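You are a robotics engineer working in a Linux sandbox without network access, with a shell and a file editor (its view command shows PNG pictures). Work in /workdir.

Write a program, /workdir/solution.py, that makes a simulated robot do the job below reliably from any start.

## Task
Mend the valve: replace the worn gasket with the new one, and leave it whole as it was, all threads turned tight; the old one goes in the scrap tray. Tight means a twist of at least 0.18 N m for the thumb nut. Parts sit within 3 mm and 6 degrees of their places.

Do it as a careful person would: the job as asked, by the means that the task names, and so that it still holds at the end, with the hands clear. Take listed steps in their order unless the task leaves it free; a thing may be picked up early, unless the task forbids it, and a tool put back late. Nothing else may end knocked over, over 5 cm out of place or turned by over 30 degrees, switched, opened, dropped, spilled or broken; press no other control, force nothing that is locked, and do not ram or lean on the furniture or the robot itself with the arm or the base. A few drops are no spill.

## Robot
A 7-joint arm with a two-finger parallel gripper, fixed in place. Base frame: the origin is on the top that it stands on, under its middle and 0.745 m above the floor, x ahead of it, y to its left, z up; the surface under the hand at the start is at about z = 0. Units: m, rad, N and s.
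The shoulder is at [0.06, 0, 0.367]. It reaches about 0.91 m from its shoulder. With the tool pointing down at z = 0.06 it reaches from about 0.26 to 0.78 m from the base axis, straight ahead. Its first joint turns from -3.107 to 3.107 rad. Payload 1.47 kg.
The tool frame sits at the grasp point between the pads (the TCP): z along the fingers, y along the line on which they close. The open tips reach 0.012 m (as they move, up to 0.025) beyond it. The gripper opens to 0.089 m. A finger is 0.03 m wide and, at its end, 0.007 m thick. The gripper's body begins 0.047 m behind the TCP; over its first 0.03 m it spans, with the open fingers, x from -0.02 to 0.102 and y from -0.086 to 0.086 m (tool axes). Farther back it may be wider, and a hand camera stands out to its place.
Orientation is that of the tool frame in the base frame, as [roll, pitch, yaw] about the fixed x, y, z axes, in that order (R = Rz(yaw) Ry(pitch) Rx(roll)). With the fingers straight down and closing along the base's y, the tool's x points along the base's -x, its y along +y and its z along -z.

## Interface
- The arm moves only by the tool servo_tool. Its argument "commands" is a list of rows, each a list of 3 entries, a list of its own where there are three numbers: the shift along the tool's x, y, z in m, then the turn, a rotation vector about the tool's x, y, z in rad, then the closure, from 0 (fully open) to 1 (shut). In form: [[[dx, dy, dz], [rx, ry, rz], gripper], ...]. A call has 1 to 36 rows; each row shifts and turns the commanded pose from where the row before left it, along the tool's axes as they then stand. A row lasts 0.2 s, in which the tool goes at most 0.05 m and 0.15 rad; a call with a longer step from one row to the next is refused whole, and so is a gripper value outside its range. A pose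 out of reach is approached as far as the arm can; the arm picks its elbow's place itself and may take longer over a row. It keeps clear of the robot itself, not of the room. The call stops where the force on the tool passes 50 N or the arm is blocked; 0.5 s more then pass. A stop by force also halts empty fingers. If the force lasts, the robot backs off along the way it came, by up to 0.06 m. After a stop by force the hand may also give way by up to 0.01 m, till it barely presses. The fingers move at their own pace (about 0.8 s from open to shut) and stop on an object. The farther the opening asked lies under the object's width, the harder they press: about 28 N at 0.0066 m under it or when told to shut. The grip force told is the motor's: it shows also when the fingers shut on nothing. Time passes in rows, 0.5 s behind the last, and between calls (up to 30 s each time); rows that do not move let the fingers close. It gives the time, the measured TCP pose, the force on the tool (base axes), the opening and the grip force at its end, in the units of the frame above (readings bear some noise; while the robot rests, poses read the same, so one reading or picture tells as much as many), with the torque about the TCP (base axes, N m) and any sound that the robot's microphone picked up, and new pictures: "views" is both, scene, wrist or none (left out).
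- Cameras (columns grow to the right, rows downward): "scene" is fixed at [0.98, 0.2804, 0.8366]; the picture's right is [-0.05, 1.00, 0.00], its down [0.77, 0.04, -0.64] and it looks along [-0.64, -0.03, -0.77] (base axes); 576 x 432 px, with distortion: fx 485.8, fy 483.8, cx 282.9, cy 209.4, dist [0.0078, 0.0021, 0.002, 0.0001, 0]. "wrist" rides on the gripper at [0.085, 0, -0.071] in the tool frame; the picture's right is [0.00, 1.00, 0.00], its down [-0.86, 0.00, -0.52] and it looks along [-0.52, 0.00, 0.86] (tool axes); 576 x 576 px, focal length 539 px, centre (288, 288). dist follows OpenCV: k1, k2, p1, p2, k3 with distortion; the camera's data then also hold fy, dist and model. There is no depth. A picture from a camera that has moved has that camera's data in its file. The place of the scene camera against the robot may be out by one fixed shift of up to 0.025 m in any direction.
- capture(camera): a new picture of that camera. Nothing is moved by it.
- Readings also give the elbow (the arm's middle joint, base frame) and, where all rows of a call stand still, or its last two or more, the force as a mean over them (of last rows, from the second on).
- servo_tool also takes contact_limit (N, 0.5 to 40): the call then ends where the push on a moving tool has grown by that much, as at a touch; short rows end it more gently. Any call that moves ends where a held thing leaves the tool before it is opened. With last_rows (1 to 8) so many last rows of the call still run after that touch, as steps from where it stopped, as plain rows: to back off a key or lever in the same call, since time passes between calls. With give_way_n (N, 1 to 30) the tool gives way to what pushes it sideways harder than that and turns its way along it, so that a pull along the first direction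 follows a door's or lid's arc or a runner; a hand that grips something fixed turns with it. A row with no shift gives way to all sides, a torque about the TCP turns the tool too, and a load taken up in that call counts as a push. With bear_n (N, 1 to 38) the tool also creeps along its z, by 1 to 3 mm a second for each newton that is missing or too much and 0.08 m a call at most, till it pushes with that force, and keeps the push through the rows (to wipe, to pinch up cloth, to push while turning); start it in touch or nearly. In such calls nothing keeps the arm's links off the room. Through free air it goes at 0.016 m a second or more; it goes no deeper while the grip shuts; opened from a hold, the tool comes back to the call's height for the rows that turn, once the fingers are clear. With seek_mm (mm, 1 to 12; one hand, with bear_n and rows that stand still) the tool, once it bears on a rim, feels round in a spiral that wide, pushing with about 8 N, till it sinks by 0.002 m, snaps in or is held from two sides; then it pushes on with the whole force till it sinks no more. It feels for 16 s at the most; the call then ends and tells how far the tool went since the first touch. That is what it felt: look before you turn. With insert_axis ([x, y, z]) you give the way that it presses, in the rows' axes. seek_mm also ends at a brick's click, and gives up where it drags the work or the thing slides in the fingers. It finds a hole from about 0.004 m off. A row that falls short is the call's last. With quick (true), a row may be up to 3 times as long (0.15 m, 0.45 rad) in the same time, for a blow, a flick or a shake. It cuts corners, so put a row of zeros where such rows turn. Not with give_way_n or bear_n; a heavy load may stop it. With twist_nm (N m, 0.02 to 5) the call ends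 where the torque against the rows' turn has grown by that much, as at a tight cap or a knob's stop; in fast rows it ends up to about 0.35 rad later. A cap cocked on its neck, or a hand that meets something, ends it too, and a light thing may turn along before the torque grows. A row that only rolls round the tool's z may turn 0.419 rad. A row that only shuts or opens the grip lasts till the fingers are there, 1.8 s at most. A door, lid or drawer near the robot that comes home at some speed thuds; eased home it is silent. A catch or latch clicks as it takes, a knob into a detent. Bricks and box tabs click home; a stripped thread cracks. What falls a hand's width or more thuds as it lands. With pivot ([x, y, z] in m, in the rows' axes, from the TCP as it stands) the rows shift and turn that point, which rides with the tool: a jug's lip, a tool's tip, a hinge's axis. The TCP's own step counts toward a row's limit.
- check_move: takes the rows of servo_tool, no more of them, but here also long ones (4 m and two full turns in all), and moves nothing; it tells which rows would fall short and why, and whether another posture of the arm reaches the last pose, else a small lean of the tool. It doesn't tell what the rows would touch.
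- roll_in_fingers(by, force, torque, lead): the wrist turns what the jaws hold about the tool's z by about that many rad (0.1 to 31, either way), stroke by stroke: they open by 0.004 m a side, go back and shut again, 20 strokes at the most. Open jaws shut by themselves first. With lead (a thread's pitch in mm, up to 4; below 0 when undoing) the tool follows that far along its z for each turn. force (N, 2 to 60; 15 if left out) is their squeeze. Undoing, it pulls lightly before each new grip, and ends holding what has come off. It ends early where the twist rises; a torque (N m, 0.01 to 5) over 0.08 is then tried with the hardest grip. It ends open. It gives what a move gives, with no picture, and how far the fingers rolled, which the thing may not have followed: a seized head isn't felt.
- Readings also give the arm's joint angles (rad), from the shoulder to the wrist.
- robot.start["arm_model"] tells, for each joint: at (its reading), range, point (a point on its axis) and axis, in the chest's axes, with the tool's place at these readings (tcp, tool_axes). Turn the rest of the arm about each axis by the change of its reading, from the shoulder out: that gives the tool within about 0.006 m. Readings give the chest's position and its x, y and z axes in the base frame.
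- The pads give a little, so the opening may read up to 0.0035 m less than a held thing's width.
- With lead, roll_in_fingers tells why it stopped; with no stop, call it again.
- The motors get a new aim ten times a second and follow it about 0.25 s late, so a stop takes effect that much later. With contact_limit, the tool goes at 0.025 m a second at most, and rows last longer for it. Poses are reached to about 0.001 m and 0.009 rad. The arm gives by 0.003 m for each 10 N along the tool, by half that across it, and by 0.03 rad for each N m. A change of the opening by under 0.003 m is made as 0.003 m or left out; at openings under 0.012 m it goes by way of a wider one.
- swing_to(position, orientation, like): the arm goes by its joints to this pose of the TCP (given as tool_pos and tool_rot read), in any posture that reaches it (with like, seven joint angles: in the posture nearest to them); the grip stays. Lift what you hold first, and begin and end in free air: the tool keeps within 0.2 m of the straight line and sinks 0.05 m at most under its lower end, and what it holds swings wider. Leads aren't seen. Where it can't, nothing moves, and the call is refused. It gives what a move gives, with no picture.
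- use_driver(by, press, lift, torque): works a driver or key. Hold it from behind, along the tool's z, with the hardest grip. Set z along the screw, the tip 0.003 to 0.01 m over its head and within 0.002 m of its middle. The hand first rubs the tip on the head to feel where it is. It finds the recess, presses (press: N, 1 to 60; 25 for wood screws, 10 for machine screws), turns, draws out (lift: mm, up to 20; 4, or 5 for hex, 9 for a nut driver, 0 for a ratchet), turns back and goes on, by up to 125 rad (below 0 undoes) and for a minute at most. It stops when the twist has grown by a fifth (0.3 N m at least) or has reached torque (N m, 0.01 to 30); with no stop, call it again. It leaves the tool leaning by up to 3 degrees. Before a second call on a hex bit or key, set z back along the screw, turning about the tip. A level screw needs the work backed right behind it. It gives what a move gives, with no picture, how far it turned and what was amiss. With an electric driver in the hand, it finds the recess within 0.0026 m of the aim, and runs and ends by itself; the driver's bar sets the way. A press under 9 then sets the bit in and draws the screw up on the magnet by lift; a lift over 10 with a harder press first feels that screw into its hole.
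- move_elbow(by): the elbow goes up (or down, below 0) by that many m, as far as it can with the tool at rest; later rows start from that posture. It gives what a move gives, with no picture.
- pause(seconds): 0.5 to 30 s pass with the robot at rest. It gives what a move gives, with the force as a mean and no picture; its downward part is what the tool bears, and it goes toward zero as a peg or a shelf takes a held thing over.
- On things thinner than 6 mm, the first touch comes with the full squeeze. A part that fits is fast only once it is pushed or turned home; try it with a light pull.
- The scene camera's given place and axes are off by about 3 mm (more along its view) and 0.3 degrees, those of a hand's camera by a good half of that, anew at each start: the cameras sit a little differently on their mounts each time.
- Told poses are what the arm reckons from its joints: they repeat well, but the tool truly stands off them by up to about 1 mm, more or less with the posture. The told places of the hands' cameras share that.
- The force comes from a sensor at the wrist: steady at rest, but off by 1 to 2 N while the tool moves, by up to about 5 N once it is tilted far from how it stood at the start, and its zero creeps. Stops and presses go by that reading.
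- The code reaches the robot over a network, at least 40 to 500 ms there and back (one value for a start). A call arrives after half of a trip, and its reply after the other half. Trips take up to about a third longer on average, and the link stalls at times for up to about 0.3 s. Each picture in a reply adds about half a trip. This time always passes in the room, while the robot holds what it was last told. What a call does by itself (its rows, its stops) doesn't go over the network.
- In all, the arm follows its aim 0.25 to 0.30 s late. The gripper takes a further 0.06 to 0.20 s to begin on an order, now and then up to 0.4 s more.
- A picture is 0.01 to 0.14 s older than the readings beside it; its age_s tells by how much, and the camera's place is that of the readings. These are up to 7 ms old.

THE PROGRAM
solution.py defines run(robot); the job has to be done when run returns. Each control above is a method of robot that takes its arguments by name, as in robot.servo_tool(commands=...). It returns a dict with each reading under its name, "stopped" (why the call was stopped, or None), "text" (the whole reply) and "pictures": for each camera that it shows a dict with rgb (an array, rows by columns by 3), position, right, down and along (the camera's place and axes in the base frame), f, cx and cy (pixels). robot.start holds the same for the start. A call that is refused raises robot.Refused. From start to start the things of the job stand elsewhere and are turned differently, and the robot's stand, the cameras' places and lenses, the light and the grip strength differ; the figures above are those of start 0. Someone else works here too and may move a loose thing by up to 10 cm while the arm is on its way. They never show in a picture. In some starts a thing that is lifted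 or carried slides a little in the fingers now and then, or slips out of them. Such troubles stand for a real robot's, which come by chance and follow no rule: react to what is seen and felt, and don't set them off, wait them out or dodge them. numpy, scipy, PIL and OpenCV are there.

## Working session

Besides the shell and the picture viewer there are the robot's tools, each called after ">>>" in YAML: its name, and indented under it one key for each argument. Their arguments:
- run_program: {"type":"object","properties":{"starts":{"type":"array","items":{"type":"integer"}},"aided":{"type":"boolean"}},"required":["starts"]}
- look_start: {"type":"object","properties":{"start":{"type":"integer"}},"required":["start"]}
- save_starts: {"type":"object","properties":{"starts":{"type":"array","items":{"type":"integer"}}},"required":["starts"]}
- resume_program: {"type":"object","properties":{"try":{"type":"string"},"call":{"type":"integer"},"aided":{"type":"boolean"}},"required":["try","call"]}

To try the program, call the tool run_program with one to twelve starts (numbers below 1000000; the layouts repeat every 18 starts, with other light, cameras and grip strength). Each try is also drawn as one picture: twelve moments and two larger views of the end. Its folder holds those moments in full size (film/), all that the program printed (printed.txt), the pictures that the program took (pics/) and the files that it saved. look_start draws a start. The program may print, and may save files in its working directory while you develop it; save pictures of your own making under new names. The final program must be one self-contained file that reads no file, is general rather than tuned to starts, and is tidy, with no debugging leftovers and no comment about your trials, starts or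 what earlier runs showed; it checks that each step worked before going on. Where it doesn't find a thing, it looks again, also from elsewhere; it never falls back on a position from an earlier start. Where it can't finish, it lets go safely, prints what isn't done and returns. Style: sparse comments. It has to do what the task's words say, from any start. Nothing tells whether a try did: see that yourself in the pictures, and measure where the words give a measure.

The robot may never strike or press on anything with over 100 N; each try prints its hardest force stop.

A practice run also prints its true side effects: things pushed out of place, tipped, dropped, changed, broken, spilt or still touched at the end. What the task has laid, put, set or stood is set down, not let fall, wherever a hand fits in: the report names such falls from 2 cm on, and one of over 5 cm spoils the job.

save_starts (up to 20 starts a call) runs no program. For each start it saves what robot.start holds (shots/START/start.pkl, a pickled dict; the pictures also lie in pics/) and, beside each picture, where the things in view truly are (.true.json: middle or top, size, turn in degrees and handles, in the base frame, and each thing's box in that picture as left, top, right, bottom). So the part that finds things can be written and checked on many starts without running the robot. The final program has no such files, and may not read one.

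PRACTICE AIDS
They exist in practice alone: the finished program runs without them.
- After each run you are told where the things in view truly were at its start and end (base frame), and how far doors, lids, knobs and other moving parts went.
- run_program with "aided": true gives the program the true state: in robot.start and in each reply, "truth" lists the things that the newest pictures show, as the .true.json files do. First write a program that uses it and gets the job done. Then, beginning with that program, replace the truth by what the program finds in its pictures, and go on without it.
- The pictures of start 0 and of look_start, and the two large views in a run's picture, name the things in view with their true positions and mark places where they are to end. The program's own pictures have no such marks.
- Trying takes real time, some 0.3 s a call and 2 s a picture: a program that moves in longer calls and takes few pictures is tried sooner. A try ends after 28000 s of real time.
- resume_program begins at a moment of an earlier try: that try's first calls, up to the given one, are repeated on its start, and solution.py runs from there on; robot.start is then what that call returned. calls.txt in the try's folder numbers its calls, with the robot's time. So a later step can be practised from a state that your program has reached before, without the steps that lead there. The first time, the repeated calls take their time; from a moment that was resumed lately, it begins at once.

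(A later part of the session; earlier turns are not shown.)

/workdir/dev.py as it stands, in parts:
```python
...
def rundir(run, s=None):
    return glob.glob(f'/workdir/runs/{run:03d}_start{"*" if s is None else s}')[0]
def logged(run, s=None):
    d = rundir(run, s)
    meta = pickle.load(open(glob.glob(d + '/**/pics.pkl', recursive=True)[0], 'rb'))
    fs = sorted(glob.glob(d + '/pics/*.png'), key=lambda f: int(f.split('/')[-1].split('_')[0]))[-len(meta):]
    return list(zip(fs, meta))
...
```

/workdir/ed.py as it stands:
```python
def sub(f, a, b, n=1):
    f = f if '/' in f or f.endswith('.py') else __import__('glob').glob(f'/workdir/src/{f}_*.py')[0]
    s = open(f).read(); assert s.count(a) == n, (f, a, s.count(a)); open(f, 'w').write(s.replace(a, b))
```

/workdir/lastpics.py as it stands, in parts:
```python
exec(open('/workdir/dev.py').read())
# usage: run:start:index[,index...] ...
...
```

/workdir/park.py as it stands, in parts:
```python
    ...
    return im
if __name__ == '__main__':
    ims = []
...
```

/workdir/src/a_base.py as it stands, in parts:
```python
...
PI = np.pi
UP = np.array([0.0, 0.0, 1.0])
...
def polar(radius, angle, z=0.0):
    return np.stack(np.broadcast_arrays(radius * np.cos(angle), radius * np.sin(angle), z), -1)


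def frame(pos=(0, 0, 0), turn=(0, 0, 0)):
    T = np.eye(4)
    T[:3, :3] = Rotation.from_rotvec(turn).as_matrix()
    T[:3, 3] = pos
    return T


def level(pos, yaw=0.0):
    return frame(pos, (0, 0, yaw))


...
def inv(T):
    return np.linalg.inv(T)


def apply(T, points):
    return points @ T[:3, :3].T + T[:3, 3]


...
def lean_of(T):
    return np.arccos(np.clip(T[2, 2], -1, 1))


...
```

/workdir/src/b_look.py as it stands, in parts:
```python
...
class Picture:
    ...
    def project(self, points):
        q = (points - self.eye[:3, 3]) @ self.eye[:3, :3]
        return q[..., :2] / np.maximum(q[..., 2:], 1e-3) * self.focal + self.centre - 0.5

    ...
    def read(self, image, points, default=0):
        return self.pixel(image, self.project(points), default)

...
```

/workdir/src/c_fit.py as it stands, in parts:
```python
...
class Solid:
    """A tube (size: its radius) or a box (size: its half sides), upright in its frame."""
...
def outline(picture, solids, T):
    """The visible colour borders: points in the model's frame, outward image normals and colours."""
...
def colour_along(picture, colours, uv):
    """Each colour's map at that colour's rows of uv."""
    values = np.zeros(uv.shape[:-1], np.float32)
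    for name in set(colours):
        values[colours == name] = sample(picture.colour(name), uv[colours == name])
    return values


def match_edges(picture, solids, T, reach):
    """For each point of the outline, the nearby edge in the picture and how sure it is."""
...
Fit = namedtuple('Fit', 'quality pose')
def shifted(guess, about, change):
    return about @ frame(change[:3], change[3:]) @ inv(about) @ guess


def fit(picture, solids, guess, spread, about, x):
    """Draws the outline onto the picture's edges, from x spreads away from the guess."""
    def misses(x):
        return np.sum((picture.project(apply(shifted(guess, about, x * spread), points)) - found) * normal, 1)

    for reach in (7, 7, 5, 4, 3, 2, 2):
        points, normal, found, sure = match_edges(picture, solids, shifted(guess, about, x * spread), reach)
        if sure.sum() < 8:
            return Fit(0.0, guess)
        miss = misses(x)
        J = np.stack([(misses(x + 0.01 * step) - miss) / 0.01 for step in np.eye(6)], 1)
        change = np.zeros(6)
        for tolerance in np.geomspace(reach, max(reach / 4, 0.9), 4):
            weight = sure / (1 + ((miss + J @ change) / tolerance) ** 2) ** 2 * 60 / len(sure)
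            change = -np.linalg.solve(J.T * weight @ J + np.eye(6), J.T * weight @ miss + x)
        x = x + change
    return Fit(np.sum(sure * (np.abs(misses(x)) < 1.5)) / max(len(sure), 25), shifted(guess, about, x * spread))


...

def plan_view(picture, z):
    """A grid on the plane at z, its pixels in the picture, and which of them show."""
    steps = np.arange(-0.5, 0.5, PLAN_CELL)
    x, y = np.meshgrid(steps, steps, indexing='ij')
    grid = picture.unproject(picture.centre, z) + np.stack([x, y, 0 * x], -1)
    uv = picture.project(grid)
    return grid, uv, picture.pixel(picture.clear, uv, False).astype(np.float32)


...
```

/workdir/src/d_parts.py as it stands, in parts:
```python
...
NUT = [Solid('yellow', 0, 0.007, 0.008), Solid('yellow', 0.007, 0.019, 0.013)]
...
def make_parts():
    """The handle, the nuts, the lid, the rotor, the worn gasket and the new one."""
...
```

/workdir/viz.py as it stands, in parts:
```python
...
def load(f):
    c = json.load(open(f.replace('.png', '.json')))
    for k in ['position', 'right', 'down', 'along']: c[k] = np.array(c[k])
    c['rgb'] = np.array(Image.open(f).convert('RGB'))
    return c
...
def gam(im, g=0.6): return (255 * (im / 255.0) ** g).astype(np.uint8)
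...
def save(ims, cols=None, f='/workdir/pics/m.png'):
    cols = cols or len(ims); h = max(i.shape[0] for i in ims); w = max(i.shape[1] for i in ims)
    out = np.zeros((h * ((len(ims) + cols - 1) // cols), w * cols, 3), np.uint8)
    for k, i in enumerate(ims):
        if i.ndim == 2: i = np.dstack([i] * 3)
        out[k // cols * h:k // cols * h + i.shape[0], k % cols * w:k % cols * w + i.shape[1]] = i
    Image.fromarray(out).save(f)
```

>>> run_program:
  starts: [0,1,2,3,4,5,6,7,8,9,10,11]
  aided: true

```text
start 0: the program ran to its end; ended at 465 s after 253 calls; force stops 1, the hardest at 77 N; side effects: none; picture: runs/035_start0/film.png
truly, at the start (base frame, m): new gasket middle [0.493, 0.31, 0.005], turned -9.0 degrees; valve rotor middle [0.329, 0.308, 0.106], turned 45.0 degrees; valve lid middle [0.319, 0.317, 0.1], turned 45.0 degrees; thumb nut middle [0.275, 0.361, 0.095], turned 45.0 degrees; thumb nut middle [0.309, 0.234, 0.096], turned 45.0 degrees; thumb nut middle [0.402, 0.327, 0.096], turned 45.0 degrees; valve handle middle [0.329, 0.308, 0.145], turned 45.0 degrees; valve scrap top [0.626, 0.421, 0.004], turned -52.0 degrees; leaflet middle [0.194, 0.542, 0.133], turned 30.0 degrees
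truly, at the end (base frame, m): 
handle tilt 0 z 0.018 r 0.145 from 0.003 0.178 
thumb nut tilt 52 z 0.011 r 0.193 from 0.194 0.167 
thumb nut tilt 52 z 0.011 r 0.187 from 0.147 0.167 
thumb nut tilt 0 z 0.01 r 0.151 from 0.066 0.166 
lid not seen
rotor not seen
put the worn gasket in the scrap tray the arm was stopped on its way
235  465.4 END cpu 22 {'DROP': 9}

start 1: the program ran to its end; ended at 604 s after 286 calls; force stops 1, the hardest at 50 N; side effects: valve lid was dropped, not set down; valve rotor was dropped, not set down; picture: runs/035_start1/film.png
truly, at the start (base frame, m): new gasket middle [0.381, 0.471, 0.005], turned -51.0 degrees; valve lid middle [0.213, 0.353, 0.1], turned 45.0 degrees; thumb nut middle [0.169, 0.397, 0.095], turned 45.0 degrees; thumb nut middle [0.203, 0.269, 0.096], turned 45.0 degrees; thumb nut middle [0.296, 0.363, 0.096], turned 45.0 degrees; valve handle middle [0.223, 0.343, 0.145], turned 45.0 degrees; valve scrap top [0.435, 0.647, 0.004], turned 45.0 degrees
truly, at the end (base frame, m): 
handle not seen
thumb nut not seen
thumb nut not seen
thumb nut not seen
lid not seen
rotor not seen
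put the worn gasket in the scrap tray the arm was stopped on its way
262  603.9 END cpu 24 {'UNTWIST': 1, 'DROP': 12}

start 2: the program ran to its end; ended at 403 s after 186 calls; force stops 1, the hardest at 59 N; side effects: valve lid is still touched; picture: runs/035_start2/film.png
truly, at the start (base frame, m): new gasket middle [0.266, 0.534, 0.005], turned 135.0 degrees; valve rotor middle [0.223, 0.343, 0.106], turned 45.0 degrees; valve lid middle [0.213, 0.353, 0.1], turned 45.0 degrees; thumb nut middle [0.169, 0.397, 0.095], turned 45.0 degrees; thumb nut middle [0.203, 0.269, 0.096], turned 45.0 degrees; thumb nut middle [0.296, 0.363, 0.096], turned 45.0 degrees; valve handle middle [0.223, 0.343, 0.145], turned 45.0 degrees; valve scrap top [0.435, 0.647, 0.004], turned 45.0 degrees
truly, at the end (base frame, m): 
handle not seen
thumb nut not seen
thumb nut not seen
thumb nut not seen
lid not seen
rotor not seen
put the worn gasket in the scrap tray the arm was stopped on its way
176  403.3 END cpu 20 {'DROP': 5}

start 3: the program ran to its end; ended at 488 s after 236 calls; force stops 0; side effects: valve gasket worn was dropped, not set down; picture: runs/035_start3/film.png
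truly, at the start (base frame, m): new gasket middle [0.386, 0.32, 0.005], turned -60.0 degrees; valve lid middle [0.213, 0.282, 0.1], turned 45.0 degrees; thumb nut middle [0.169, 0.326, 0.095], turned 45.0 degrees; thumb nut middle [0.203, 0.199, 0.096], turned 45.0 degrees; thumb nut middle [0.296, 0.292, 0.096], turned 45.0 degrees; valve handle middle [0.223, 0.272, 0.145], turned 45.0 degrees; valve scrap top [0.435, 0.576, 0.004], turned 45.0 degrees; leaflet middle [-0.02, 0.464, 0.133], turned 31.0 degrees
truly, at the end (base frame, m): new gasket middle [0.386, 0.32, 0.005], turned -60.0 degrees; valve rotor middle [0.301, 0.373, 0.057], turned 47.0 degrees; valve spring middle [0.304, 0.379, 0.036], turned 36.0 degrees; thrust washer middle [0.303, 0.375, 0.049], turned 26.0 degrees; valve lid middle [0.34, 0.471, 0.031], turned -168.0 degrees; thumb nut middle [-0.018, 0.269, 0.011], turned -68.0 degrees; thumb nut middle [0.289, 0.532, 0.01], turned -172.0 degrees; thumb nut middle [0.268, 0.571, 0.01], turned 120.0 degrees; valve handle middle [0.203, 0.403, 0.015], turned 162.0 degrees; worn gasket middle [0.231, 0.419, 0.031], turned 28.0 degrees; valve scrap top [0.435, 0.576, 0.004], turned 45.0 degrees; leaflet middle [-0.02, 0.464, 0.133], turned 31.0 degrees; scrap tray middle [0.435, 0.576, 0.011], turned 45.0 degrees
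handle tilt 106 z 0.015 r 0.15 from 0.073 0.177 
thumb nut tilt 52 z 0.011 r 0.242 from 0.197 0.086 
thumb nut tilt 0 z 0.01 r 0.268 from 0.051 0.168 
thumb nut tilt 0 z 0.01 r 0.302 from 0.049 0.166 
lid tilt 180 z 0.02 r 0.215 from 0.122 0.167 
rotor tilt 21 z 0.057 r 0.127 from 0.051 0.116 {'spring': ([0.304, 0.379, 0.036], 21), 'washer': ([0.303, 0.375, 0.049], 21)}
worn gasket tilt 146 z 0.031 r 0.147 from 0.091 0.165 
222  488.0 END cpu 23 {'DROP': 7}

start 4: the program ran to its end; ended at 399 s after 221 calls; force stops 0; side effects: valve rotor is still touched; picture: runs/035_start4/film.png
truly, at the start (base frame, m): new gasket middle [0.459, 0.361, 0.005], turned 85.0 degrees; valve lid middle [0.248, 0.317, 0.1], turned 45.0 degrees; thumb nut middle [0.204, 0.361, 0.095], turned 45.0 degrees; thumb nut middle [0.238, 0.234, 0.096], turned 45.0 degrees; thumb nut middle [0.332, 0.327, 0.096], turned 45.0 degrees; valve handle middle [0.258, 0.308, 0.145], turned 45.0 degrees; valve scrap top [0.47, 0.612, 0.004], turned 45.0 degrees
truly, at the end (base frame, m): 
handle not seen
thumb nut not seen
thumb nut not seen
thumb nut not seen
lift the lid off the lid kept slipping
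201  398.8 END cpu 26 {'UNTWIST': 1, 'DROP': 10}

start 5: the program ran to its end; ended at 649 s after 300 calls; force stops 0; side effects: valve nut on the floor; picture: runs/035_start5/film.png
truly, at the start (base frame, m): new gasket middle [0.383, -0.334, 0.005], turned 57.0 degrees; valve lid middle [0.247, -0.178, 0.1], turned -45.0 degrees; thumb nut middle [0.291, -0.134, 0.095], turned -45.0 degrees; thumb nut middle [0.164, -0.168, 0.096], turned -45.0 degrees; thumb nut middle [0.257, -0.261, 0.096], turned -45.0 degrees; valve handle middle [0.237, -0.187, 0.145], turned -45.0 degrees; valve scrap top [0.541, -0.399, 0.004], turned -45.0 degrees
truly, at the end (base frame, m): new gasket middle [0.383, -0.334, 0.005], turned 57.0 degrees; valve rotor middle [0.237, -0.188, 0.106], turned -46.0 degrees; valve lid middle [0.245, -0.177, 0.115], turned -37.0 degrees; thumb nut middle [0.411, -0.134, 0.011], turned -159.0 degrees; thumb nut middle [0.476, -0.204, 0.012], turned -146.0 degrees; valve handle middle [0.345, -0.078, 0.015], turned 147.0 degrees; valve scrap top [0.541, -0.399, 0.004], turned -45.0 degrees; leaflet middle [0.426, 0.045, 0.133], turned -54.0 degrees; scrap tray middle [0.541, -0.399, 0.011], turned -45.0 degrees
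handle tilt 106 z 0.015 r 0.153 from 0.135 0.177 
thumb nut tilt 52 z 0.011 r 0.181 from 0.091 0.168 
thumb nut not seen
thumb nut tilt 90 z 0.012 r 0.239 from 0.196 0.205 
lid tilt 0 z 0.115 r 0.012 from 0.011 0.08 
lid tilt 0 z 0.115 r 0.012 from 0.011 0.08 
lid tilt 0 z 0.115 r 0.012 from 0.011 0.08 
lid tilt 0 z 0.115 r 0.012 from 0.011 0.08 
lid tilt 0 z 0.115 r 0.012 from 0.011 0.08 
lid tilt 0 z 0.115 r 0.012 from 0.011 0.08 
lid tilt 0 z 0.115 r 0.012 from 0.011 0.08 
lid tilt 0 z 0.115 r 0.012 from 0.011 0.08 
lift the lid off the fingers would not go round the lid
286  648.2 END cpu 27 {'UNTWIST': 1, 'DROP': 7}

start 6: the program ran to its end; ended at 612 s after 288 calls; force stops 1, the hardest at 50 N; side effects: valve nut on the floor; valve rotor is still touched; picture: runs/035_start6/film.png
truly, at the start (base frame, m): new gasket middle [0.204, 0.383, 0.005], turned 159.0 degrees; valve lid middle [0.284, 0.282, 0.1], turned 45.0 degrees; thumb nut middle [0.24, 0.326, 0.095], turned 45.0 degrees; thumb nut middle [0.274, 0.199, 0.096], turned 45.0 degrees; thumb nut middle [0.367, 0.292, 0.096], turned 45.0 degrees; valve handle middle [0.293, 0.272, 0.145], turned 45.0 degrees; valve scrap top [0.506, 0.576, 0.004], turned 45.0 degrees
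truly, at the end (base frame, m): 
handle not seen
thumb nut tilt 90 z 0.012 r 0.236 from 0.198 0.232 
thumb nut tilt 0 z 0.01 r 0.161 from 0.037 0.178 
thumb nut not seen
lid not seen
rotor not seen
put the worn gasket in the scrap tray the arm was stopped on its way
266  612.0 END cpu 23 {'UNTWIST': 1, 'DROP': 11}

start 7: the program ran to its end; ended at 859 s after 405 calls; force stops 0; side effects: valve nut on the floor; valve gasket worn was dropped, not set down; picture: runs/035_start7/film.png
truly, at the start (base frame, m): new gasket middle [0.383, 0.368, 0.005], turned 11.0 degrees; valve rotor middle [0.223, 0.272, 0.106], turned 45.0 degrees; valve lid middle [0.213, 0.282, 0.1], turned 45.0 degrees; thumb nut middle [0.169, 0.326, 0.095], turned 45.0 degrees; thumb nut middle [0.203, 0.199, 0.096], turned 45.0 degrees; thumb nut middle [0.296, 0.292, 0.096], turned 45.0 degrees; valve handle middle [0.223, 0.272, 0.145], turned 45.0 degrees; valve scrap top [0.435, 0.576, 0.004], turned 45.0 degrees
truly, at the end (base frame, m): new gasket middle [0.387, 0.368, 0.005], turned 9.0 degrees; valve rotor middle [0.342, 0.396, 0.031], turned -77.0 degrees; valve spring middle [0.365, 0.394, 0.02], turned -108.0 degrees; thrust washer middle [0.378, 0.394, 0.016], turned 123.0 degrees; valve lid middle [0.281, 0.507, 0.02], turned -52.0 degrees; thumb nut middle [0.4, 0.698, 0.012], turned -149.0 degrees; thumb nut middle [0.338, 0.211, 0.012], turned 108.0 degrees; valve handle middle [0.363, 0.294, 0.018], turned 16.0 degrees; worn gasket middle [0.226, 0.285, 0.079], turned 65.0 degrees; valve scrap top [0.435, 0.576, 0.004], turned 45.0 degrees; leaflet middle [0.055, 0.551, 0.133], turned 64.0 degrees; scrap tray middle [0.435, 0.576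, 0.011], turned 45.0 degrees
handle tilt 0 z 0.146 r 0.001 from 0.069 0.179 
handle tilt 0 z 0.018 r 0.143 from 0.056 0.179 
thumb nut tilt 90 z 0.012 r 0.461 from 0.226 0.167 
thumb nut not seen
thumb nut tilt 90 z 0.012 r 0.132 from 0.078 0.167 
lid tilt 180 z 0.02 r 0.241 from 0.053 0.204 
rotor tilt 114 z 0.031 r 0.172 from 0.043 0.204 {'spring': ([0.365, 0.394, 0.02], 122), 'washer': ([0.378, 0.394, 0.016], 123)}
worn gasket tilt 27 z 0.079 r 0.013 from 0.013 0.054 
worn gasket tilt 27 z 0.079 r 0.013 from 0.013 0.054 
worn gasket tilt 27 z 0.079 r 0.013 from 0.013 0.054 
worn gasket tilt 27 z 0.079 r 0.013 from 0.013 0.054 
worn gasket tilt 27 z 0.079 r 0.013 from 0.013 0.054 
worn gasket tilt 27 z 0.079 r 0.013 from 0.013 0.054 
worn gasket tilt 27 z 0.079 r 0.013 from 0.013 0.054 
worn gasket tilt 27 z 0.079 r 0.013 from 0.013 0.054 
put the worn gasket in the scrap tray the fingers would not go round the worn gasket
383  858.8 END cpu 27 {'UNTWIST': 7, 'DROP': 11}

start 8: the program ran to its end; ended at 327 s after 144 calls; force stops 0; side effects: none; picture: runs/035_start8/film.png
truly, at the start (base frame, m): new gasket middle [0.463, -0.026, 0.005], turned 171.0 degrees; valve lid middle [0.3, 0.099, 0.1], turned 0.0 degrees; thumb nut middle [0.3, 0.161, 0.095], turned 0.0 degrees; thumb nut middle [0.234, 0.047, 0.096], turned 0.0 degrees; thumb nut middle [0.366, 0.047, 0.096], turned 0.0 degrees; valve handle middle [0.3, 0.085, 0.145], turned 0.0 degrees; valve scrap top [0.665, 0.15, 0.004], turned 0.0 degrees; leaflet middle [0.421, 0.4, 0.133], turned -14.0 degrees
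truly, at the end (base frame, m): 
handle not seen
thumb nut not seen
undo nut 2 a pose is out of reach
134  326.7 END cpu 20 {'out of reach': 2, 'DROP': 5}

start 9: the program ran to its end; ended at 137 s after 84 calls; force stops 0; side effects: none; picture: runs/035_start9/film.png
truly, at the start (base frame, m): new gasket middle [0.364, -0.388, 0.005], turned 171.0 degrees; valve rotor middle [0.272, -0.152, 0.106], turned -45.0 degrees; valve lid middle [0.282, -0.142, 0.1], turned -45.0 degrees; thumb nut middle [0.326, -0.098, 0.095], turned -45.0 degrees; thumb nut middle [0.199, -0.132, 0.096], turned -45.0 degrees; thumb nut middle [0.292, -0.225, 0.096], turned -45.0 degrees; valve handle middle [0.272, -0.152, 0.145], turned -45.0 degrees; valve scrap top [0.576, -0.364, 0.004], turned -45.0 degrees
truly, at the end (base frame, m): new gasket middle [0.364, -0.388, 0.005], turned 171.0 degrees; valve rotor middle [0.272, -0.152, 0.106], turned -45.0 degrees; valve lid middle [0.282, -0.142, 0.1], turned -45.0 degrees; thumb nut middle [0.326, -0.098, 0.095], turned -45.0 degrees; thumb nut middle [0.199, -0.132, 0.096], turned -45.0 degrees; thumb nut middle [0.292, -0.225, 0.096], turned -45.0 degrees; valve handle middle [0.272, -0.152, 0.146], turned -46.0 degrees; valve scrap top [0.576, -0.364, 0.004], turned -45.0 degrees; leaflet middle [0.411, 0.072, 0.133], turned -30.0 degrees; scrap tray middle [0.576, -0.364, 0.011], turned -45.0 degrees
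pull the handle off the handle kept slipping
 74  136.3 END cpu 20 {'DROP': 5}

start 10: the program ran to its end; ended at 566 s after 281 calls; force stops 0; side effects: valve handle on the floor; picture: runs/035_start10/film.png
truly, at the start (base frame, m): new gasket middle [0.493, 0.435, 0.005], turned -135.0 degrees; valve lid middle [0.284, 0.353, 0.1], turned 45.0 degrees; thumb nut middle [0.24, 0.397, 0.095], turned 45.0 degrees; thumb nut middle [0.274, 0.269, 0.096], turned 45.0 degrees; thumb nut middle [0.367, 0.363, 0.096], turned 45.0 degrees; valve handle middle [0.294, 0.343, 0.145], turned 45.0 degrees; valve scrap top [0.506, 0.647, 0.004], turned 45.0 degrees
truly, at the end (base frame, m): 
handle not seen
thumb nut not seen
thumb nut tilt 52 z 0.011 r 0.445 from 0.369 0.23 
thumb nut not seen
lid not seen
lift the rotor out the rotor kept slipping
255  565.8 END cpu 27 {'UNTWIST': 1, 'DROP': 13}

start 11: the program ran to its end; ended at 532 s after 270 calls; force stops 1, the hardest at 101 N; side effects: valve lid on the floor; valve nut on the floor; valve gasket worn was dropped, not set down; picture: runs/035_start11/film.png
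truly, at the start (base frame, m): new gasket middle [0.699, -0.102, 0.005], turned 40.0 degrees; valve rotor middle [0.5, -0.115, 0.106], turned 0.0 degrees; valve lid middle [0.5, -0.101, 0.1], turned 0.0 degrees; thumb nut middle [0.5, -0.039, 0.095], turned 0.0 degrees; thumb nut middle [0.434, -0.153, 0.096], turned 0.0 degrees; thumb nut middle [0.566, -0.153, 0.096], turned 0.0 degrees; valve handle middle [0.5, -0.115, 0.145], turned 0.0 degrees; valve scrap top [0.865, -0.05, 0.004], turned 0.0 degrees; leaflet middle [0.399, 0.108, 0.133], turned -2.0 degrees
truly, at the end (base frame, m): new gasket middle [0.699, -0.102, 0.005], turned 40.0 degrees; valve rotor middle [0.617, -0.278, 0.027], turned 5.0 degrees; valve spring middle [0.619, -0.29, 0.019], turned -67.0 degrees; thrust washer middle [0.622, -0.303, 0.015], turned -116.0 degrees; thumb nut middle [0.157, -0.135, 0.01], turned -8.0 degrees; thumb nut middle [0.628, 0.157, 0.011], turned -19.0 degrees; valve handle middle [0.673, -0.101, 0.023], turned -122.0 degrees; worn gasket middle [0.634, -0.154, 0.021], turned -100.0 degrees; valve scrap top [0.865, -0.05, 0.004], turned 0.0 degrees; scrap tray middle [0.865, -0.05, 0.011], turned 0.0 degrees; leaflet middle [0.408, 0.139, 0.133], turned 5.0 degrees
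handle tilt 101 z 0.023 r 0.171 from 0.093 0.177 
thumb nut tilt 180 z 0.01 r 0.344 from 0.179 0.167 
thumb nut not seen
thumb nut tilt 180 z 0.013 r 0.257 from 0.117 0.167 
lid tilt 0 z -0.725 r 0.328 from 0.247 0.204 
rotor tilt 10 z 0.112 r 0.005 from 0.076 0.115 {'spring': ([0.5, -0.114, 0.091], 10), 'washer': ([0.499, -0.113, 0.104], 10)}
rotor tilt 118 z 0.027 r 0.199 from 0.087 0.119 {'spring': ([0.619, -0.29, 0.019], 120), 'washer': ([0.622, -0.303, 0.015], 120)}
worn gasket tilt 159 z 0.021 r 0.139 from 0.051 0.154 
254  531.2 END cpu 24 {'DROP': 8}
```

View /workdir/runs/035_start1/film.png

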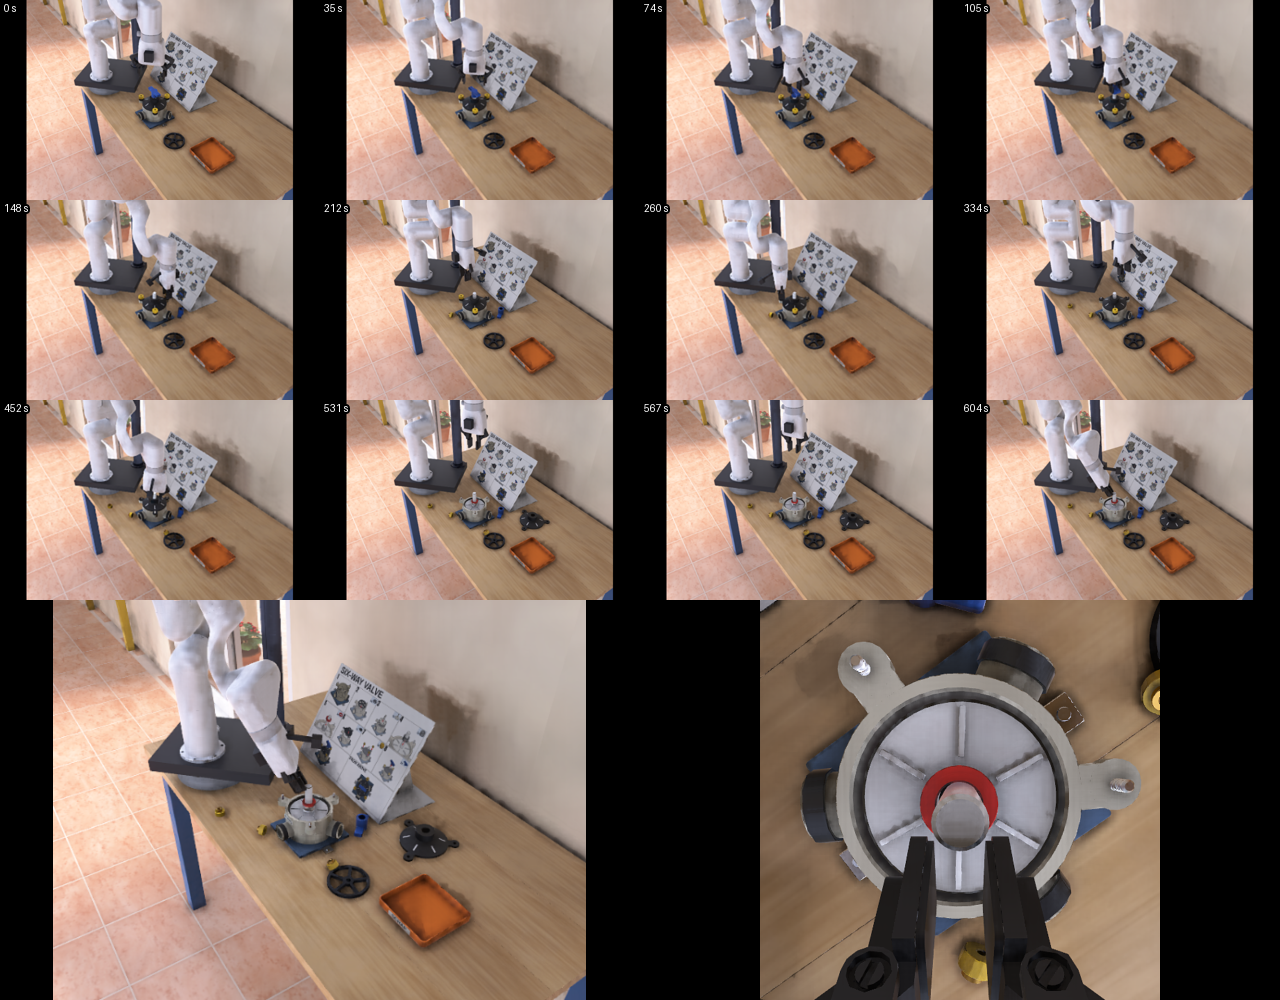

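```bash
cd /workdir && grep -n -B3 -A6 INJECTED runs/035_start1/log.txt | cut -c1-260 | head -40; echo; grep -n -B4 -A2 "force on the tool\|passed" runs/035_start11/log.txt | cut -c1-260 | tail -20
```

```text
7- 26   65.1   see handle #11 [0.93] shift 0.3 [222.6, 343.7, 128.5] [0.0, -0.0, 45.1] | true [0.223, 0.343, 0.145] yaw 45.0 tilt 0 err [-0.4, 0.7, 1.0] dyaw 0.1
8- 29   71.0   hand handle #12 [0.75, 0.75] chg [-0.2, 0.3, -0.2] [-0.0, 0.6, 0.2] w 0.0301 28.3 | true [0.223, 0.343, 0.145] yaw 45.0 tilt 0 err [-0.6, 0.6, 1.0] dyaw 0.3
9- 30   74.4     servo_tool {} z 0.1818 F [0.4, 0.2, 0.1] T 0.0 w 0.0419 ['heard: pop'] 
10: 31   75.8 INJECTED at [222.6, 343.7, 181.5] [0.0, -0.0, -153.4]
11- 31   75.8 RAISE DROPPED it slipped out of the fingers
12- 31   75.8    seen scene [('new gasket', [0.381, 0.471, 0.005], -51.0, 0), ('valve lid', [0.213, 0.353, 0.1], 45.0, 0), ('thumb nut', [0.169, 0.397, 0.095], 45.0, 0), ('thumb nut', [0.203, 0.269, 0.096], 45.0, 0), ('thumb nut', [0.296, 0.363, 0.096], 45.0, 
13- 31   75.8    seen wrist [('new gasket', [0.381, 0.471, 0.005], -51.0, 0), ('valve lid', [0.213, 0.353, 0.1], 45.0, 0), ('thumb nut', [0.169, 0.397, 0.095], 45.0, 0), ('thumb nut', [0.203, 0.269, 0.096], 45.0, 0), ('thumb nut', [0.296, 0.363, 0.096], 45.0, 
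14- 33   79.2     at [ 1.13  0.38  0.24 -0.34 -0.01] [ 0.88 -0.16  0.25  2.49  0.06  0.82  0.3 ]
15- 34   79.2   see handle #15 [0.92] shift 0.8 [222.1, 344.1, 129.0] [-0.1, 0.6, 45.3] | true [0.223, 0.344, 0.146] yaw 45.0 tilt 0 err [-0.8, 0.3, 0.5] dyaw 0.3
16- 36   81.4   see handle #16 [0.92] shift 0.5 [222.4, 344.2, 129.2] [-0.1, 0.6, 45.3] | true [0.223, 0.344, 0.146] yaw 45.0 tilt 0 err [-0.4, 0.4, 0.7] dyaw 0.3
17- 39   86.7   hand handle #17 [0.77, 0.77] chg [0.2, 1.0, -0.0] [-0.0, 0.3, 0.0] w 0.0301 27.4 | true [0.223, 0.344, 0.146] yaw 45.0 tilt 0 err [-0.8, 0.5, 0.8] dyaw 0.5
18: 41   91.5 INJECTED at [222.6, 344.5, 182.2] [0.1, 0.6, -111.1]
19- 41   91.5 RAISE DROPPED it slipped out of the fingers
20- 41   91.5    seen scene [('new gasket', [0.381, 0.471, 0.005], -51.0, 0), ('valve lid', [0.213, 0.353, 0.1], 45.0, 0), ('thumb nut', [0.169, 0.397, 0.095], 45.0, 0), ('thumb nut', [0.203, 0.269, 0.096], 45.0, 0), ('thumb nut', [0.296, 0.363, 0.096], 45.0, 
21- 41   91.5    seen wrist [('new gasket', [0.381, 0.471, 0.005], -51.0, 0), ('valve lid', [0.213, 0.353, 0.1], 45.0, 0), ('thumb nut', [0.169, 0.397, 0.095], 45.0, 0), ('thumb nut', [0.203, 0.269, 0.096], 45.0, 0), ('thumb nut', [0.296, 0.363, 0.096], 45.0, 
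22- 42   93.6     at [ 1.13  0.38  0.24 -0.34 -0.01] [ 0.87 -0.16  0.26  2.49  0.06  0.82  0.29]
23- 43   93.6   see handle #20 [0.91] shift 0.6 [222.0, 343.6, 129.0] [-0.1, 0.6, 45.3] | true [0.223, 0.343, 0.146] yaw 45.0 tilt 0 err [-0.9, 0.8, 0.5] dyaw 0.3
24- 45   95.7   see handle #21 [0.91] shift 0.2 [222.1, 343.7, 129.1] [-0.1, 0.6, 45.3] | true [0.223, 0.343, 0.146] yaw 45.0 tilt 0 err [-0.8, 0.9, 0.6] dyaw 0.3
25- 48  101.6   hand handle #22 [0.75, 0.77] chg [-0.2, -0.0, 0.3] [0.1, 0.3, 0.1] w 0.0301 28.4 | true [0.222, 0.343, 0.146] yaw 45.0 tilt 0 err [-0.1, 0.6, 0.8] dyaw 0.4
26- 51  108.2     servo_tool {} z 0.2113 F [0.3, 0.5, 0.1] T 0.0 w 0.0419 ['heard: thud'] 
27: 52  109.6 INJECTED at [266.4, 374.9, 211.2] [0.1, 0.5, -101.7]
28- 52  109.6 RAISE DROPPED it slipped out of the fingers
29- 52  109.6    seen scene []
30- 52  109.6    seen wrist []
31- 53  111.7     at [ 1.07  0.43  0.26 -0.3  -0.01] [ 0.81 -0.05  0.26  2.29  0.02  0.91  0.28]
32- 55  115.4     at [1.07 0.51 0.34 0.   0.2 ] [ 0.8  -0.01  0.26  2.08  0.01  0.87 -0.  ]
33- 57  115.4 CARRY thumb nut
--
36- 62  123.9   see thumb nut #28 [0.76] shift 0.5 [168.6, 398.0, 86.6] [0.0, -0.0, 45.0] 
37- 65  128.0   hand thumb nut #29 [0.71, 0.69] chg [-0.1, 0.0, -0.2] [-0.1, 0.0, 0.0] w 0.0253 27.8 
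38- 87  210.1     servo_tool {} z 0.2671 F [0.4, 0.8, 0.0] T 0.01 w 0.0376 ['heard: thud'] 
39: 88  211.5 INJECTED at [244.4, 305.0, 265.9] [0.0, 0.0, 3.1]
40- 88  211.5 RAISE DROPPED it slipped out of the fingers
41- 88  211.5    seen scene []
42- 88  211.5    seen wrist []
43- 89  213.7     at [ 1.03  0.36  0.32  1.27 -0.  ] [ 0.46 -0.44  0.52  2.44  0.24  1.09 -1.48]
44- 91  218.8     at [1.03 0.48 0.33 0.   0.09] [ 0.24 -0.05  0.78  2.1   0.04  0.99 -0.03]
45- 93  218.8 CARRY thumb nut
--
47- 96  225.7   see thumb nut #34 [0.88] shift 0.4 [202.8, 270.3, 86.5] [0.0, -0.0, 45.0] 

64-171  416.8    seen scene [('new gasket', [0.699, -0.102, 0.005], 40.0, 0), ('valve rotor', [0.5, -0.116, 0.106], 0.0, 0), ('valve spring', [0.5, -0.117, 0.084], 0.0, 0), ('thrust washer', [0.5, -0.117, 0.097], 0.0, 0), ('valve lid', [0.392, -0.426, -0.725],
65-171  416.8    seen wrist [('new gasket', [0.699, -0.102, 0.005], 40.0, 0), ('valve rotor', [0.5, -0.116, 0.106], 0.0, 0), ('valve spring', [0.5, -0.117, 0.084], 0.0, 0), ('thrust washer', [0.5, -0.117, 0.097], 0.0, 0), ('thumb nut', [0.157, -0.135, 0.01], -
66-172  418.5     at [-0.5   0.37  0.3   0.04 -0.  ] [ 0.05 -0.35 -0.52  2.41 -0.19  1.04  0.12]
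67-174  421.3     at [-0.5   0.48  0.33  0.    0.11] [ 0.07 -0.03 -0.57  2.1  -0.02  0.96  0.02]
68:178  427.9     servo_tool {} z -0.0559 F [0.6, -1.3, 1.3] T -0.06 w 0.0889 [] stopped in row 16: the force on the tool passed its limit at 101 N (the readings are from 
69-178  427.9 RAISE STUCK the arm was stopped on its way
70-178  427.9 CARRY rotor
```

```bash
cd /workdir
cat > drops.py <<'EOF'
exec(open('/workdir/dev.py').read())
def cases(run=35):
    out = []
    for s in range(12):
        try: D = pickle.load(open(glob.glob(rundir(run, s) + '/**/drops.pkl', recursive=True)[0], 'rb'))
        except IndexError: continue
        L = logged(run, s); seen = set()
        for d in D:
            key = (d['name'], str(d['truth'] and d['truth'][0]['centre']))
            if key in seen and d['truth']: continue
            seen.add(key)
            d['start'] = s
            d['entries'] = [e for e in L[d['first']:d['last']] if 'wrist' in e[0]]
            out.append(d)
    return out
if __name__ == '__main__':
    C = cases(); print(len(C), sum(len(c['entries']) > 1 for c in C))
    ims = []
    for k, c in enumerate(C):
        if len(c['entries']) > 1:
            im = gam(np.array(Image.open(c['entries'][1][0]).convert('RGB')), 0.8)
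            h = 100 if 'nut' in c['name'] else 200
            im = cv2.resize(im[288 - h:288 + h, 288 - h:288 + h], (220, 220), interpolation=cv2.INTER_AREA)
            cv2.putText(im, f"{k} s{c['start']} {c['truth'][0]['tilt']}", (3, 16), 0, 0.55, (0, 255, 0), 2); ims.append(im)
    save(ims, 7)
EOF
python3 drops.py
```

```text
63 31
```

View /workdir/pics/m.png

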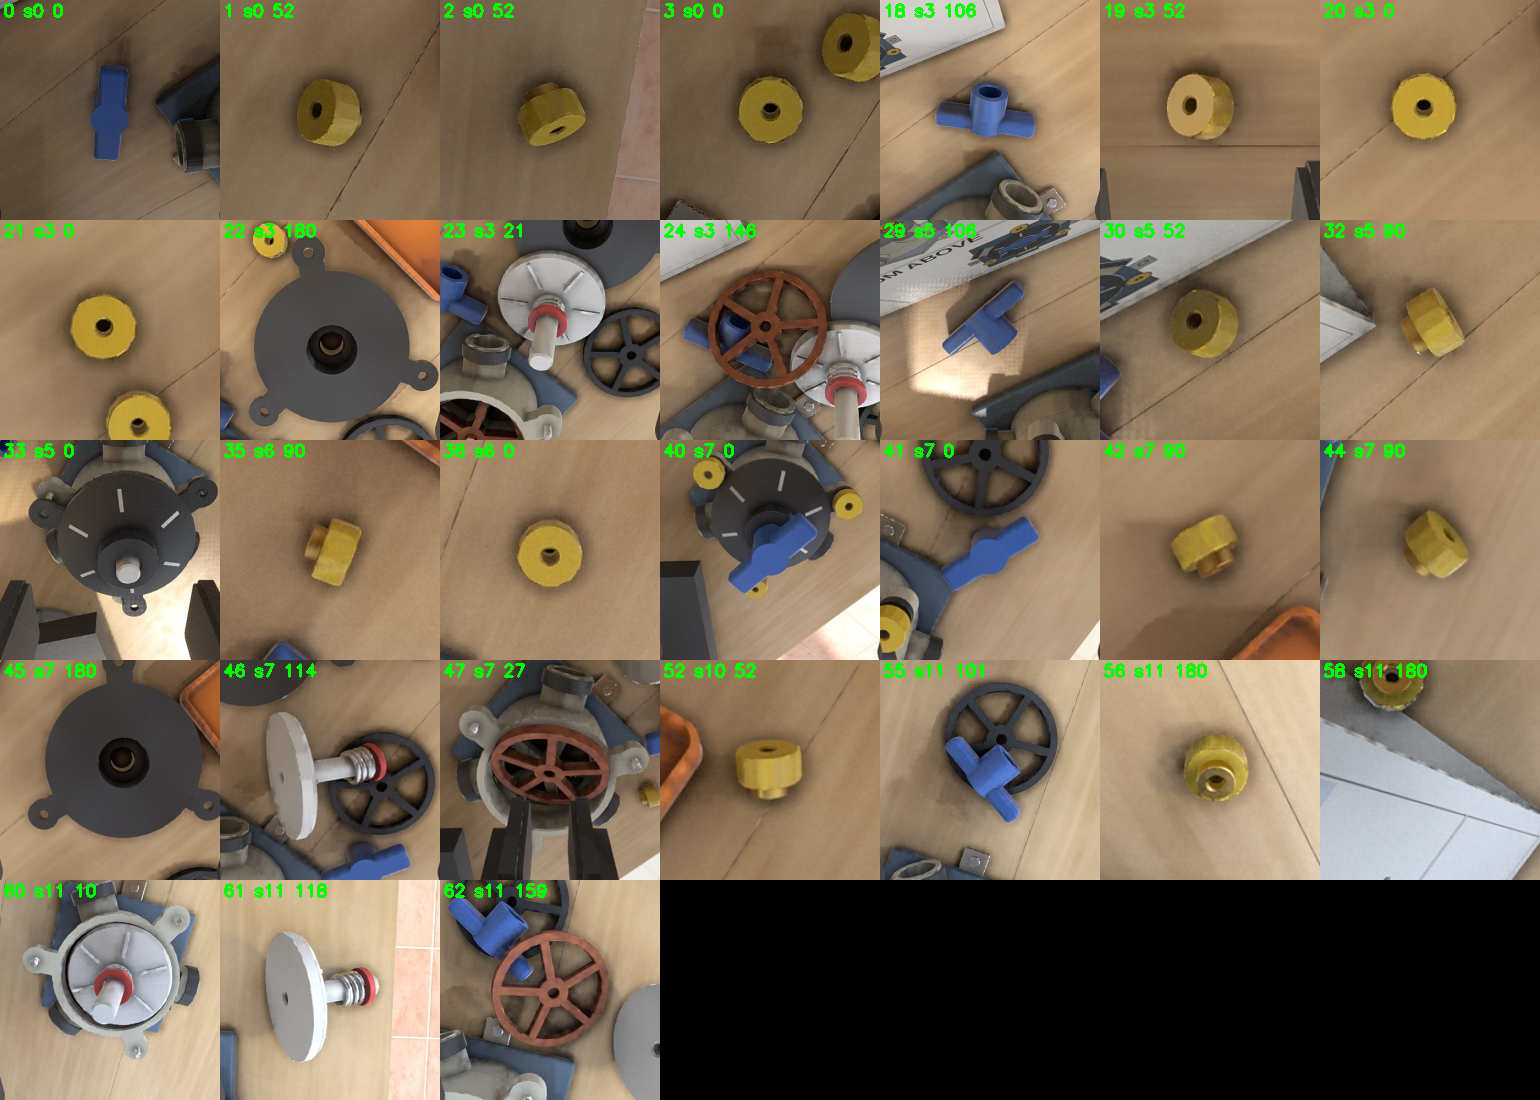

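```bash
cd /workdir && cp -r src src_v1 && python3 - <<'EOF'
from ed import sub
s = open('src/c_fit.py').read()
a, b = s.index('def fit(picture'), s.index('def plan_view')
s = s[:a] + '''def fit(pictures, solids, guess, spread, about, x):
    """Draws the outline onto the pictures' edges, from x spreads away from the guess."""
    def misses(x):
        T = shifted(guess, about, x * spread)
        return np.concatenate([np.sum((picture.project(apply(T, points)) - found) * normal, 1)
                               for picture, (points, normal, found, _) in zip(pictures, edges)])

    for reach in (7, 7, 5, 4, 3, 2, 2):
        edges = [match_edges(picture, solids, shifted(guess, about, x * spread), reach) for picture in pictures]
        sure = np.concatenate([e[3] for e in edges])
        if sure.sum() < 8:
            return Fit(0.0, guess)
        miss = misses(x)
        J = np.stack([(misses(x + 0.01 * step) - miss) / 0.01 for step in np.eye(6)], 1)
        change = np.zeros(6)
        for tolerance in np.geomspace(reach, max(reach / 4, 0.9), 4):
            weight = sure / (1 + ((miss + J @ change) / tolerance) ** 2) ** 2 * 60 * len(pictures) / len(sure)
            change = -np.linalg.solve(J.T * weight @ J + np.eye(6), J.T * weight @ miss + x)
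        x = x + change
    quality = np.sum(sure * (np.abs(misses(x)) < 1.5)) / max(len(sure), 25 * len(pictures))
    return Fit(quality, shifted(guess, about, x * spread))


def rate(picture, solids, guess, about, changes, blur):
    """How well the colours agree with the outline for each small change of the guess."""
    points, normal, colours = outline(picture, solids, guess)
    if len(points) < 15:
        return np.zeros(len(changes))
    some = np.linspace(0, len(points) - 1, min(len(points), 100)).astype(int)
    turned = Rotation.from_rotvec(changes[:, 3:]).as_matrix()
    moved = np.moveaxis(turned @ apply(inv(about) @ guess, points[some]).T, 2, 0) + changes[:, :3]
    uv = picture.project(apply(about, moved))
    width = max(blur * picture.focal[0] / np.linalg.norm(guess[:3, 3] - picture.eye[:3, 3]), 1.5)
    inner, outer = (colour_along(picture, colours[some], uv + s * normal[some, None]) for s in (-width, width))
    return np.clip(inner - outer, -0.3, 1).mean(0)


def shortlist(pictures, solids, guesses, spread, about, keep, blur=0.0015, tries=500):
    """The guesses that rate best, each with the axes it is moved about and its best move, in spreads."""
    random, rated = np.random.default_rng(0), []
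    for guess in guesses:
        axes, x = about(guess), random.normal(size=(tries, 6)) * (spread > 0)
        x[0] = 0
        score = sum(rate(picture, solids, guess, axes, x * spread, blur) for picture in pictures)
        rated.append((score.max(), guess, axes, x[score.argmax()]))
    return [entry[1:] for entry in sorted(rated, key=lambda entry: -entry[0])[:keep]]


def best_of(fits):
    return max(fits, key=lambda found: found.quality, default=Fit(0.0, None))


def locate(pictures, solids, guesses, spread, about=lambda T: level(T[:3, 3])):
    """The best fit near any of the guesses, which may be off by spread along and round the axes about them."""
    spread = np.array(spread, float)
    starts = shortlist(pictures, solids, guesses * max(4 // len(guesses), 1), spread, about, 4)
    return best_of(fit(pictures, solids, guess, spread, axes, x) for guess, axes, x in starts)


def explore(pictures, solids, guesses, slack, about):
    """Narrows many coarse guesses down to the best fit."""
    for keep, share, blur in ((40, 1.0, 0.0035), (16, 0.5, 0.0025), (8, 0.3, 0.0015)):
        spread = share * np.repeat([slack, 0.16], 3)
        starts = shortlist(pictures, solids, guesses, spread, about, keep, blur, 250)
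        guesses = [shifted(guess, axes, x * spread) for guess, axes, x in starts]
    spread = np.repeat([slack / 2, 0.15], 3)
    return best_of(fit(pictures, solids, guess, spread, about(guess), np.zeros(6)) for guess in guesses)


''' + s[b:]
open('src/c_fit.py', 'w').write(s)
EOF
cat > e1.py <<'EOF'
exec(open('/workdir/drops.py').read().split("if __name__")[0])
import os
C = cases()
P = make_parts(); P = {'handle': P[0], 'thumb nut': P[1][0], 'lid': P[2], 'rotor': P[3], 'worn gasket': P[4]}
BORE = [Solid('dark', 0.019, 0.0191, 0.0033), Solid('dark', -0.0001, 0, 0.0033)]
TIPPED = {'thumb nut': NUT + BORE, 'rotor': [Solid('grey', 0.0005, 0.0115, 0.05), Solid('grey', 0.0115, 0.085, 0.009)]}
def attitudes(part):
    count = int(np.clip(5000 * part.radius, 90, 200))
    k = np.arange(count)
    tilts = np.arccos(1 - 2 * k / (count - 1))
    if part.fold == 5: tilts = tilts[tilts < 1.6]
    yaws = np.arange(0, 2 * PI / part.fold, 0.4) if part.fold in (2, 3, 5) else [0]
    return [frame(turn=polar(t, 2.4 * j)) @ level((0, 0, 0), a + j) for j, t in enumerate(tilts) for a in yaws]
def hull(part): return np.vstack([apply(s.at, r[0]) for s in part.solids for r in s.rims])
ims = []
for k in map(int, sys.argv[1:]):
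    c = C[k]; part = P[c['name']]; t = c['truth'][0]
    pics = [lp(e) for e in c['entries']]
    solids = TIPPED.get(part.name, part.solids)
    mid = frame(part.height / 2 * UP)
    t0 = time.time()
    centre = np.array(t['centre']) + np.random.default_rng(k).normal(size=3) * 0.004
    A = attitudes(part)
    f = explore(pics, solids, [frame(centre) @ R @ inv(mid) for R in A], 0.003 + 0.1 * part.radius, lambda T: level((T @ mid)[:3, 3]))
    print(k, part.name, len(A), 'q %.2f' % f.quality, 'tilt', round(np.degrees(lean_of(f.pose))), t['tilt'], 'err', np.round(((f.pose @ mid)[:3, 3] - t['centre']) * 1000), 'low %.1f' % (1000 * apply(f.pose, hull(part))[:, 2].min()), '%.0fs' % (time.time() - t0), flush=True)
EOF
export OMP_NUM_THREADS=1 OPENBLAS_NUM_THREADS=1; (python3 e1.py 1 2 3 19 20 30 32 35 42 44 52 56 58 18 29 23 24 22 > a.txt &  python3 e1.py 0 55 41 46 61 60 47 62 33 45 > b.txt; wait); cat a.txt b.txt
```

```text
1 thumb nut 90 q 0.95 tilt 51 52 err [1. 0. 0.] low -1.0 1s
2 thumb nut 90 q 0.73 tilt 51 52 err [-1.  0. -3.] low -4.5 1s
3 thumb nut 90 q 0.99 tilt 1 0 err [1. 1. 3.] low 3.4 1s
19 thumb nut 90 q 0.63 tilt 143 52 err [-3. -0.  5.] low 1.0 1s
20 thumb nut 90 q 1.00 tilt 2 0 err [ 1. -1. -4.] low -3.9 1s
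30 thumb nut 90 q 0.82 tilt 52 52 err [1. 1. 2.] low 0.7 1s
32 thumb nut 90 q 0.68 tilt 87 90 err [0. 1. 0.] low -0.9 1s
35 thumb nut 90 q 0.61 tilt 92 90 err [-0.  0. -1.] low -2.2 1s
42 thumb nut 90 q 0.59 tilt 91 90 err [-2.  1. -0.] low -1.5 1s
44 thumb nut 90 q 0.83 tilt 88 90 err [-1.  0. -0.] low -1.1 1s
52 thumb nut 90 q 0.85 tilt 51 52 err [-2. -2.  1.] low 0.0 1s
56 thumb nut 90 q 0.83 tilt 164 180 err [ 1. -2. -0.] low -2.8 1s
58 thumb nut 90 q 0.44 tilt 9 180 err [ -4.   1. -19.] low -16.8 1s
18 handle 1600 q 0.89 tilt 105 106 err [ 1. -0.  1.] low -2.9 11s
29 handle 1600 q 0.88 tilt 106 106 err [1. 1. 0.] low -3.7 10s
23 rotor 200 q 0.99 tilt 22 21 err [ 0. -0. -4.] low -4.9 1s
24 worn gasket 412 q 0.50 tilt 34 146 err [1. 1. 1.] low 0.0 5s
22 lid 1200 q 0.80 tilt 179 180 err [  4. -13.   3.] low 2.5 20s
0 handle 1600 q 0.87 tilt 1 0 err [-0.  2. -0.] low 0.5 11s
55 handle 1600 q 0.92 tilt 99 101 err [ 0. -1.  2.] low 7.2 11s
41 handle 1600 q 0.89 tilt 1 0 err [-2.  1.  1.] low 2.0 11s
46 rotor 200 q 0.80 tilt 114 114 err [-2.  0. -1.] low -1.5 1s
61 rotor 200 q 0.66 tilt 117 118 err [-0. -1. -1.] low -2.6 1s
60 rotor 200 q 0.88 tilt 12 10 err [-1. -2. -3.] low 57.8 1s
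47 worn gasket 412 q 0.73 tilt 27 27 err [-1.  0. -1.] low 52.0 5s
62 worn gasket 412 q 0.66 tilt 21 159 err [-0. -2. -0.] low -1.2 5s
33 lid 1200 q 0.82 tilt 0 0 err [ -7. -11.  -0.] low 94.5 21s
45 lid 1200 q 0.83 tilt 180 180 err [ 9. 10.  3.] low 2.6 21s
```

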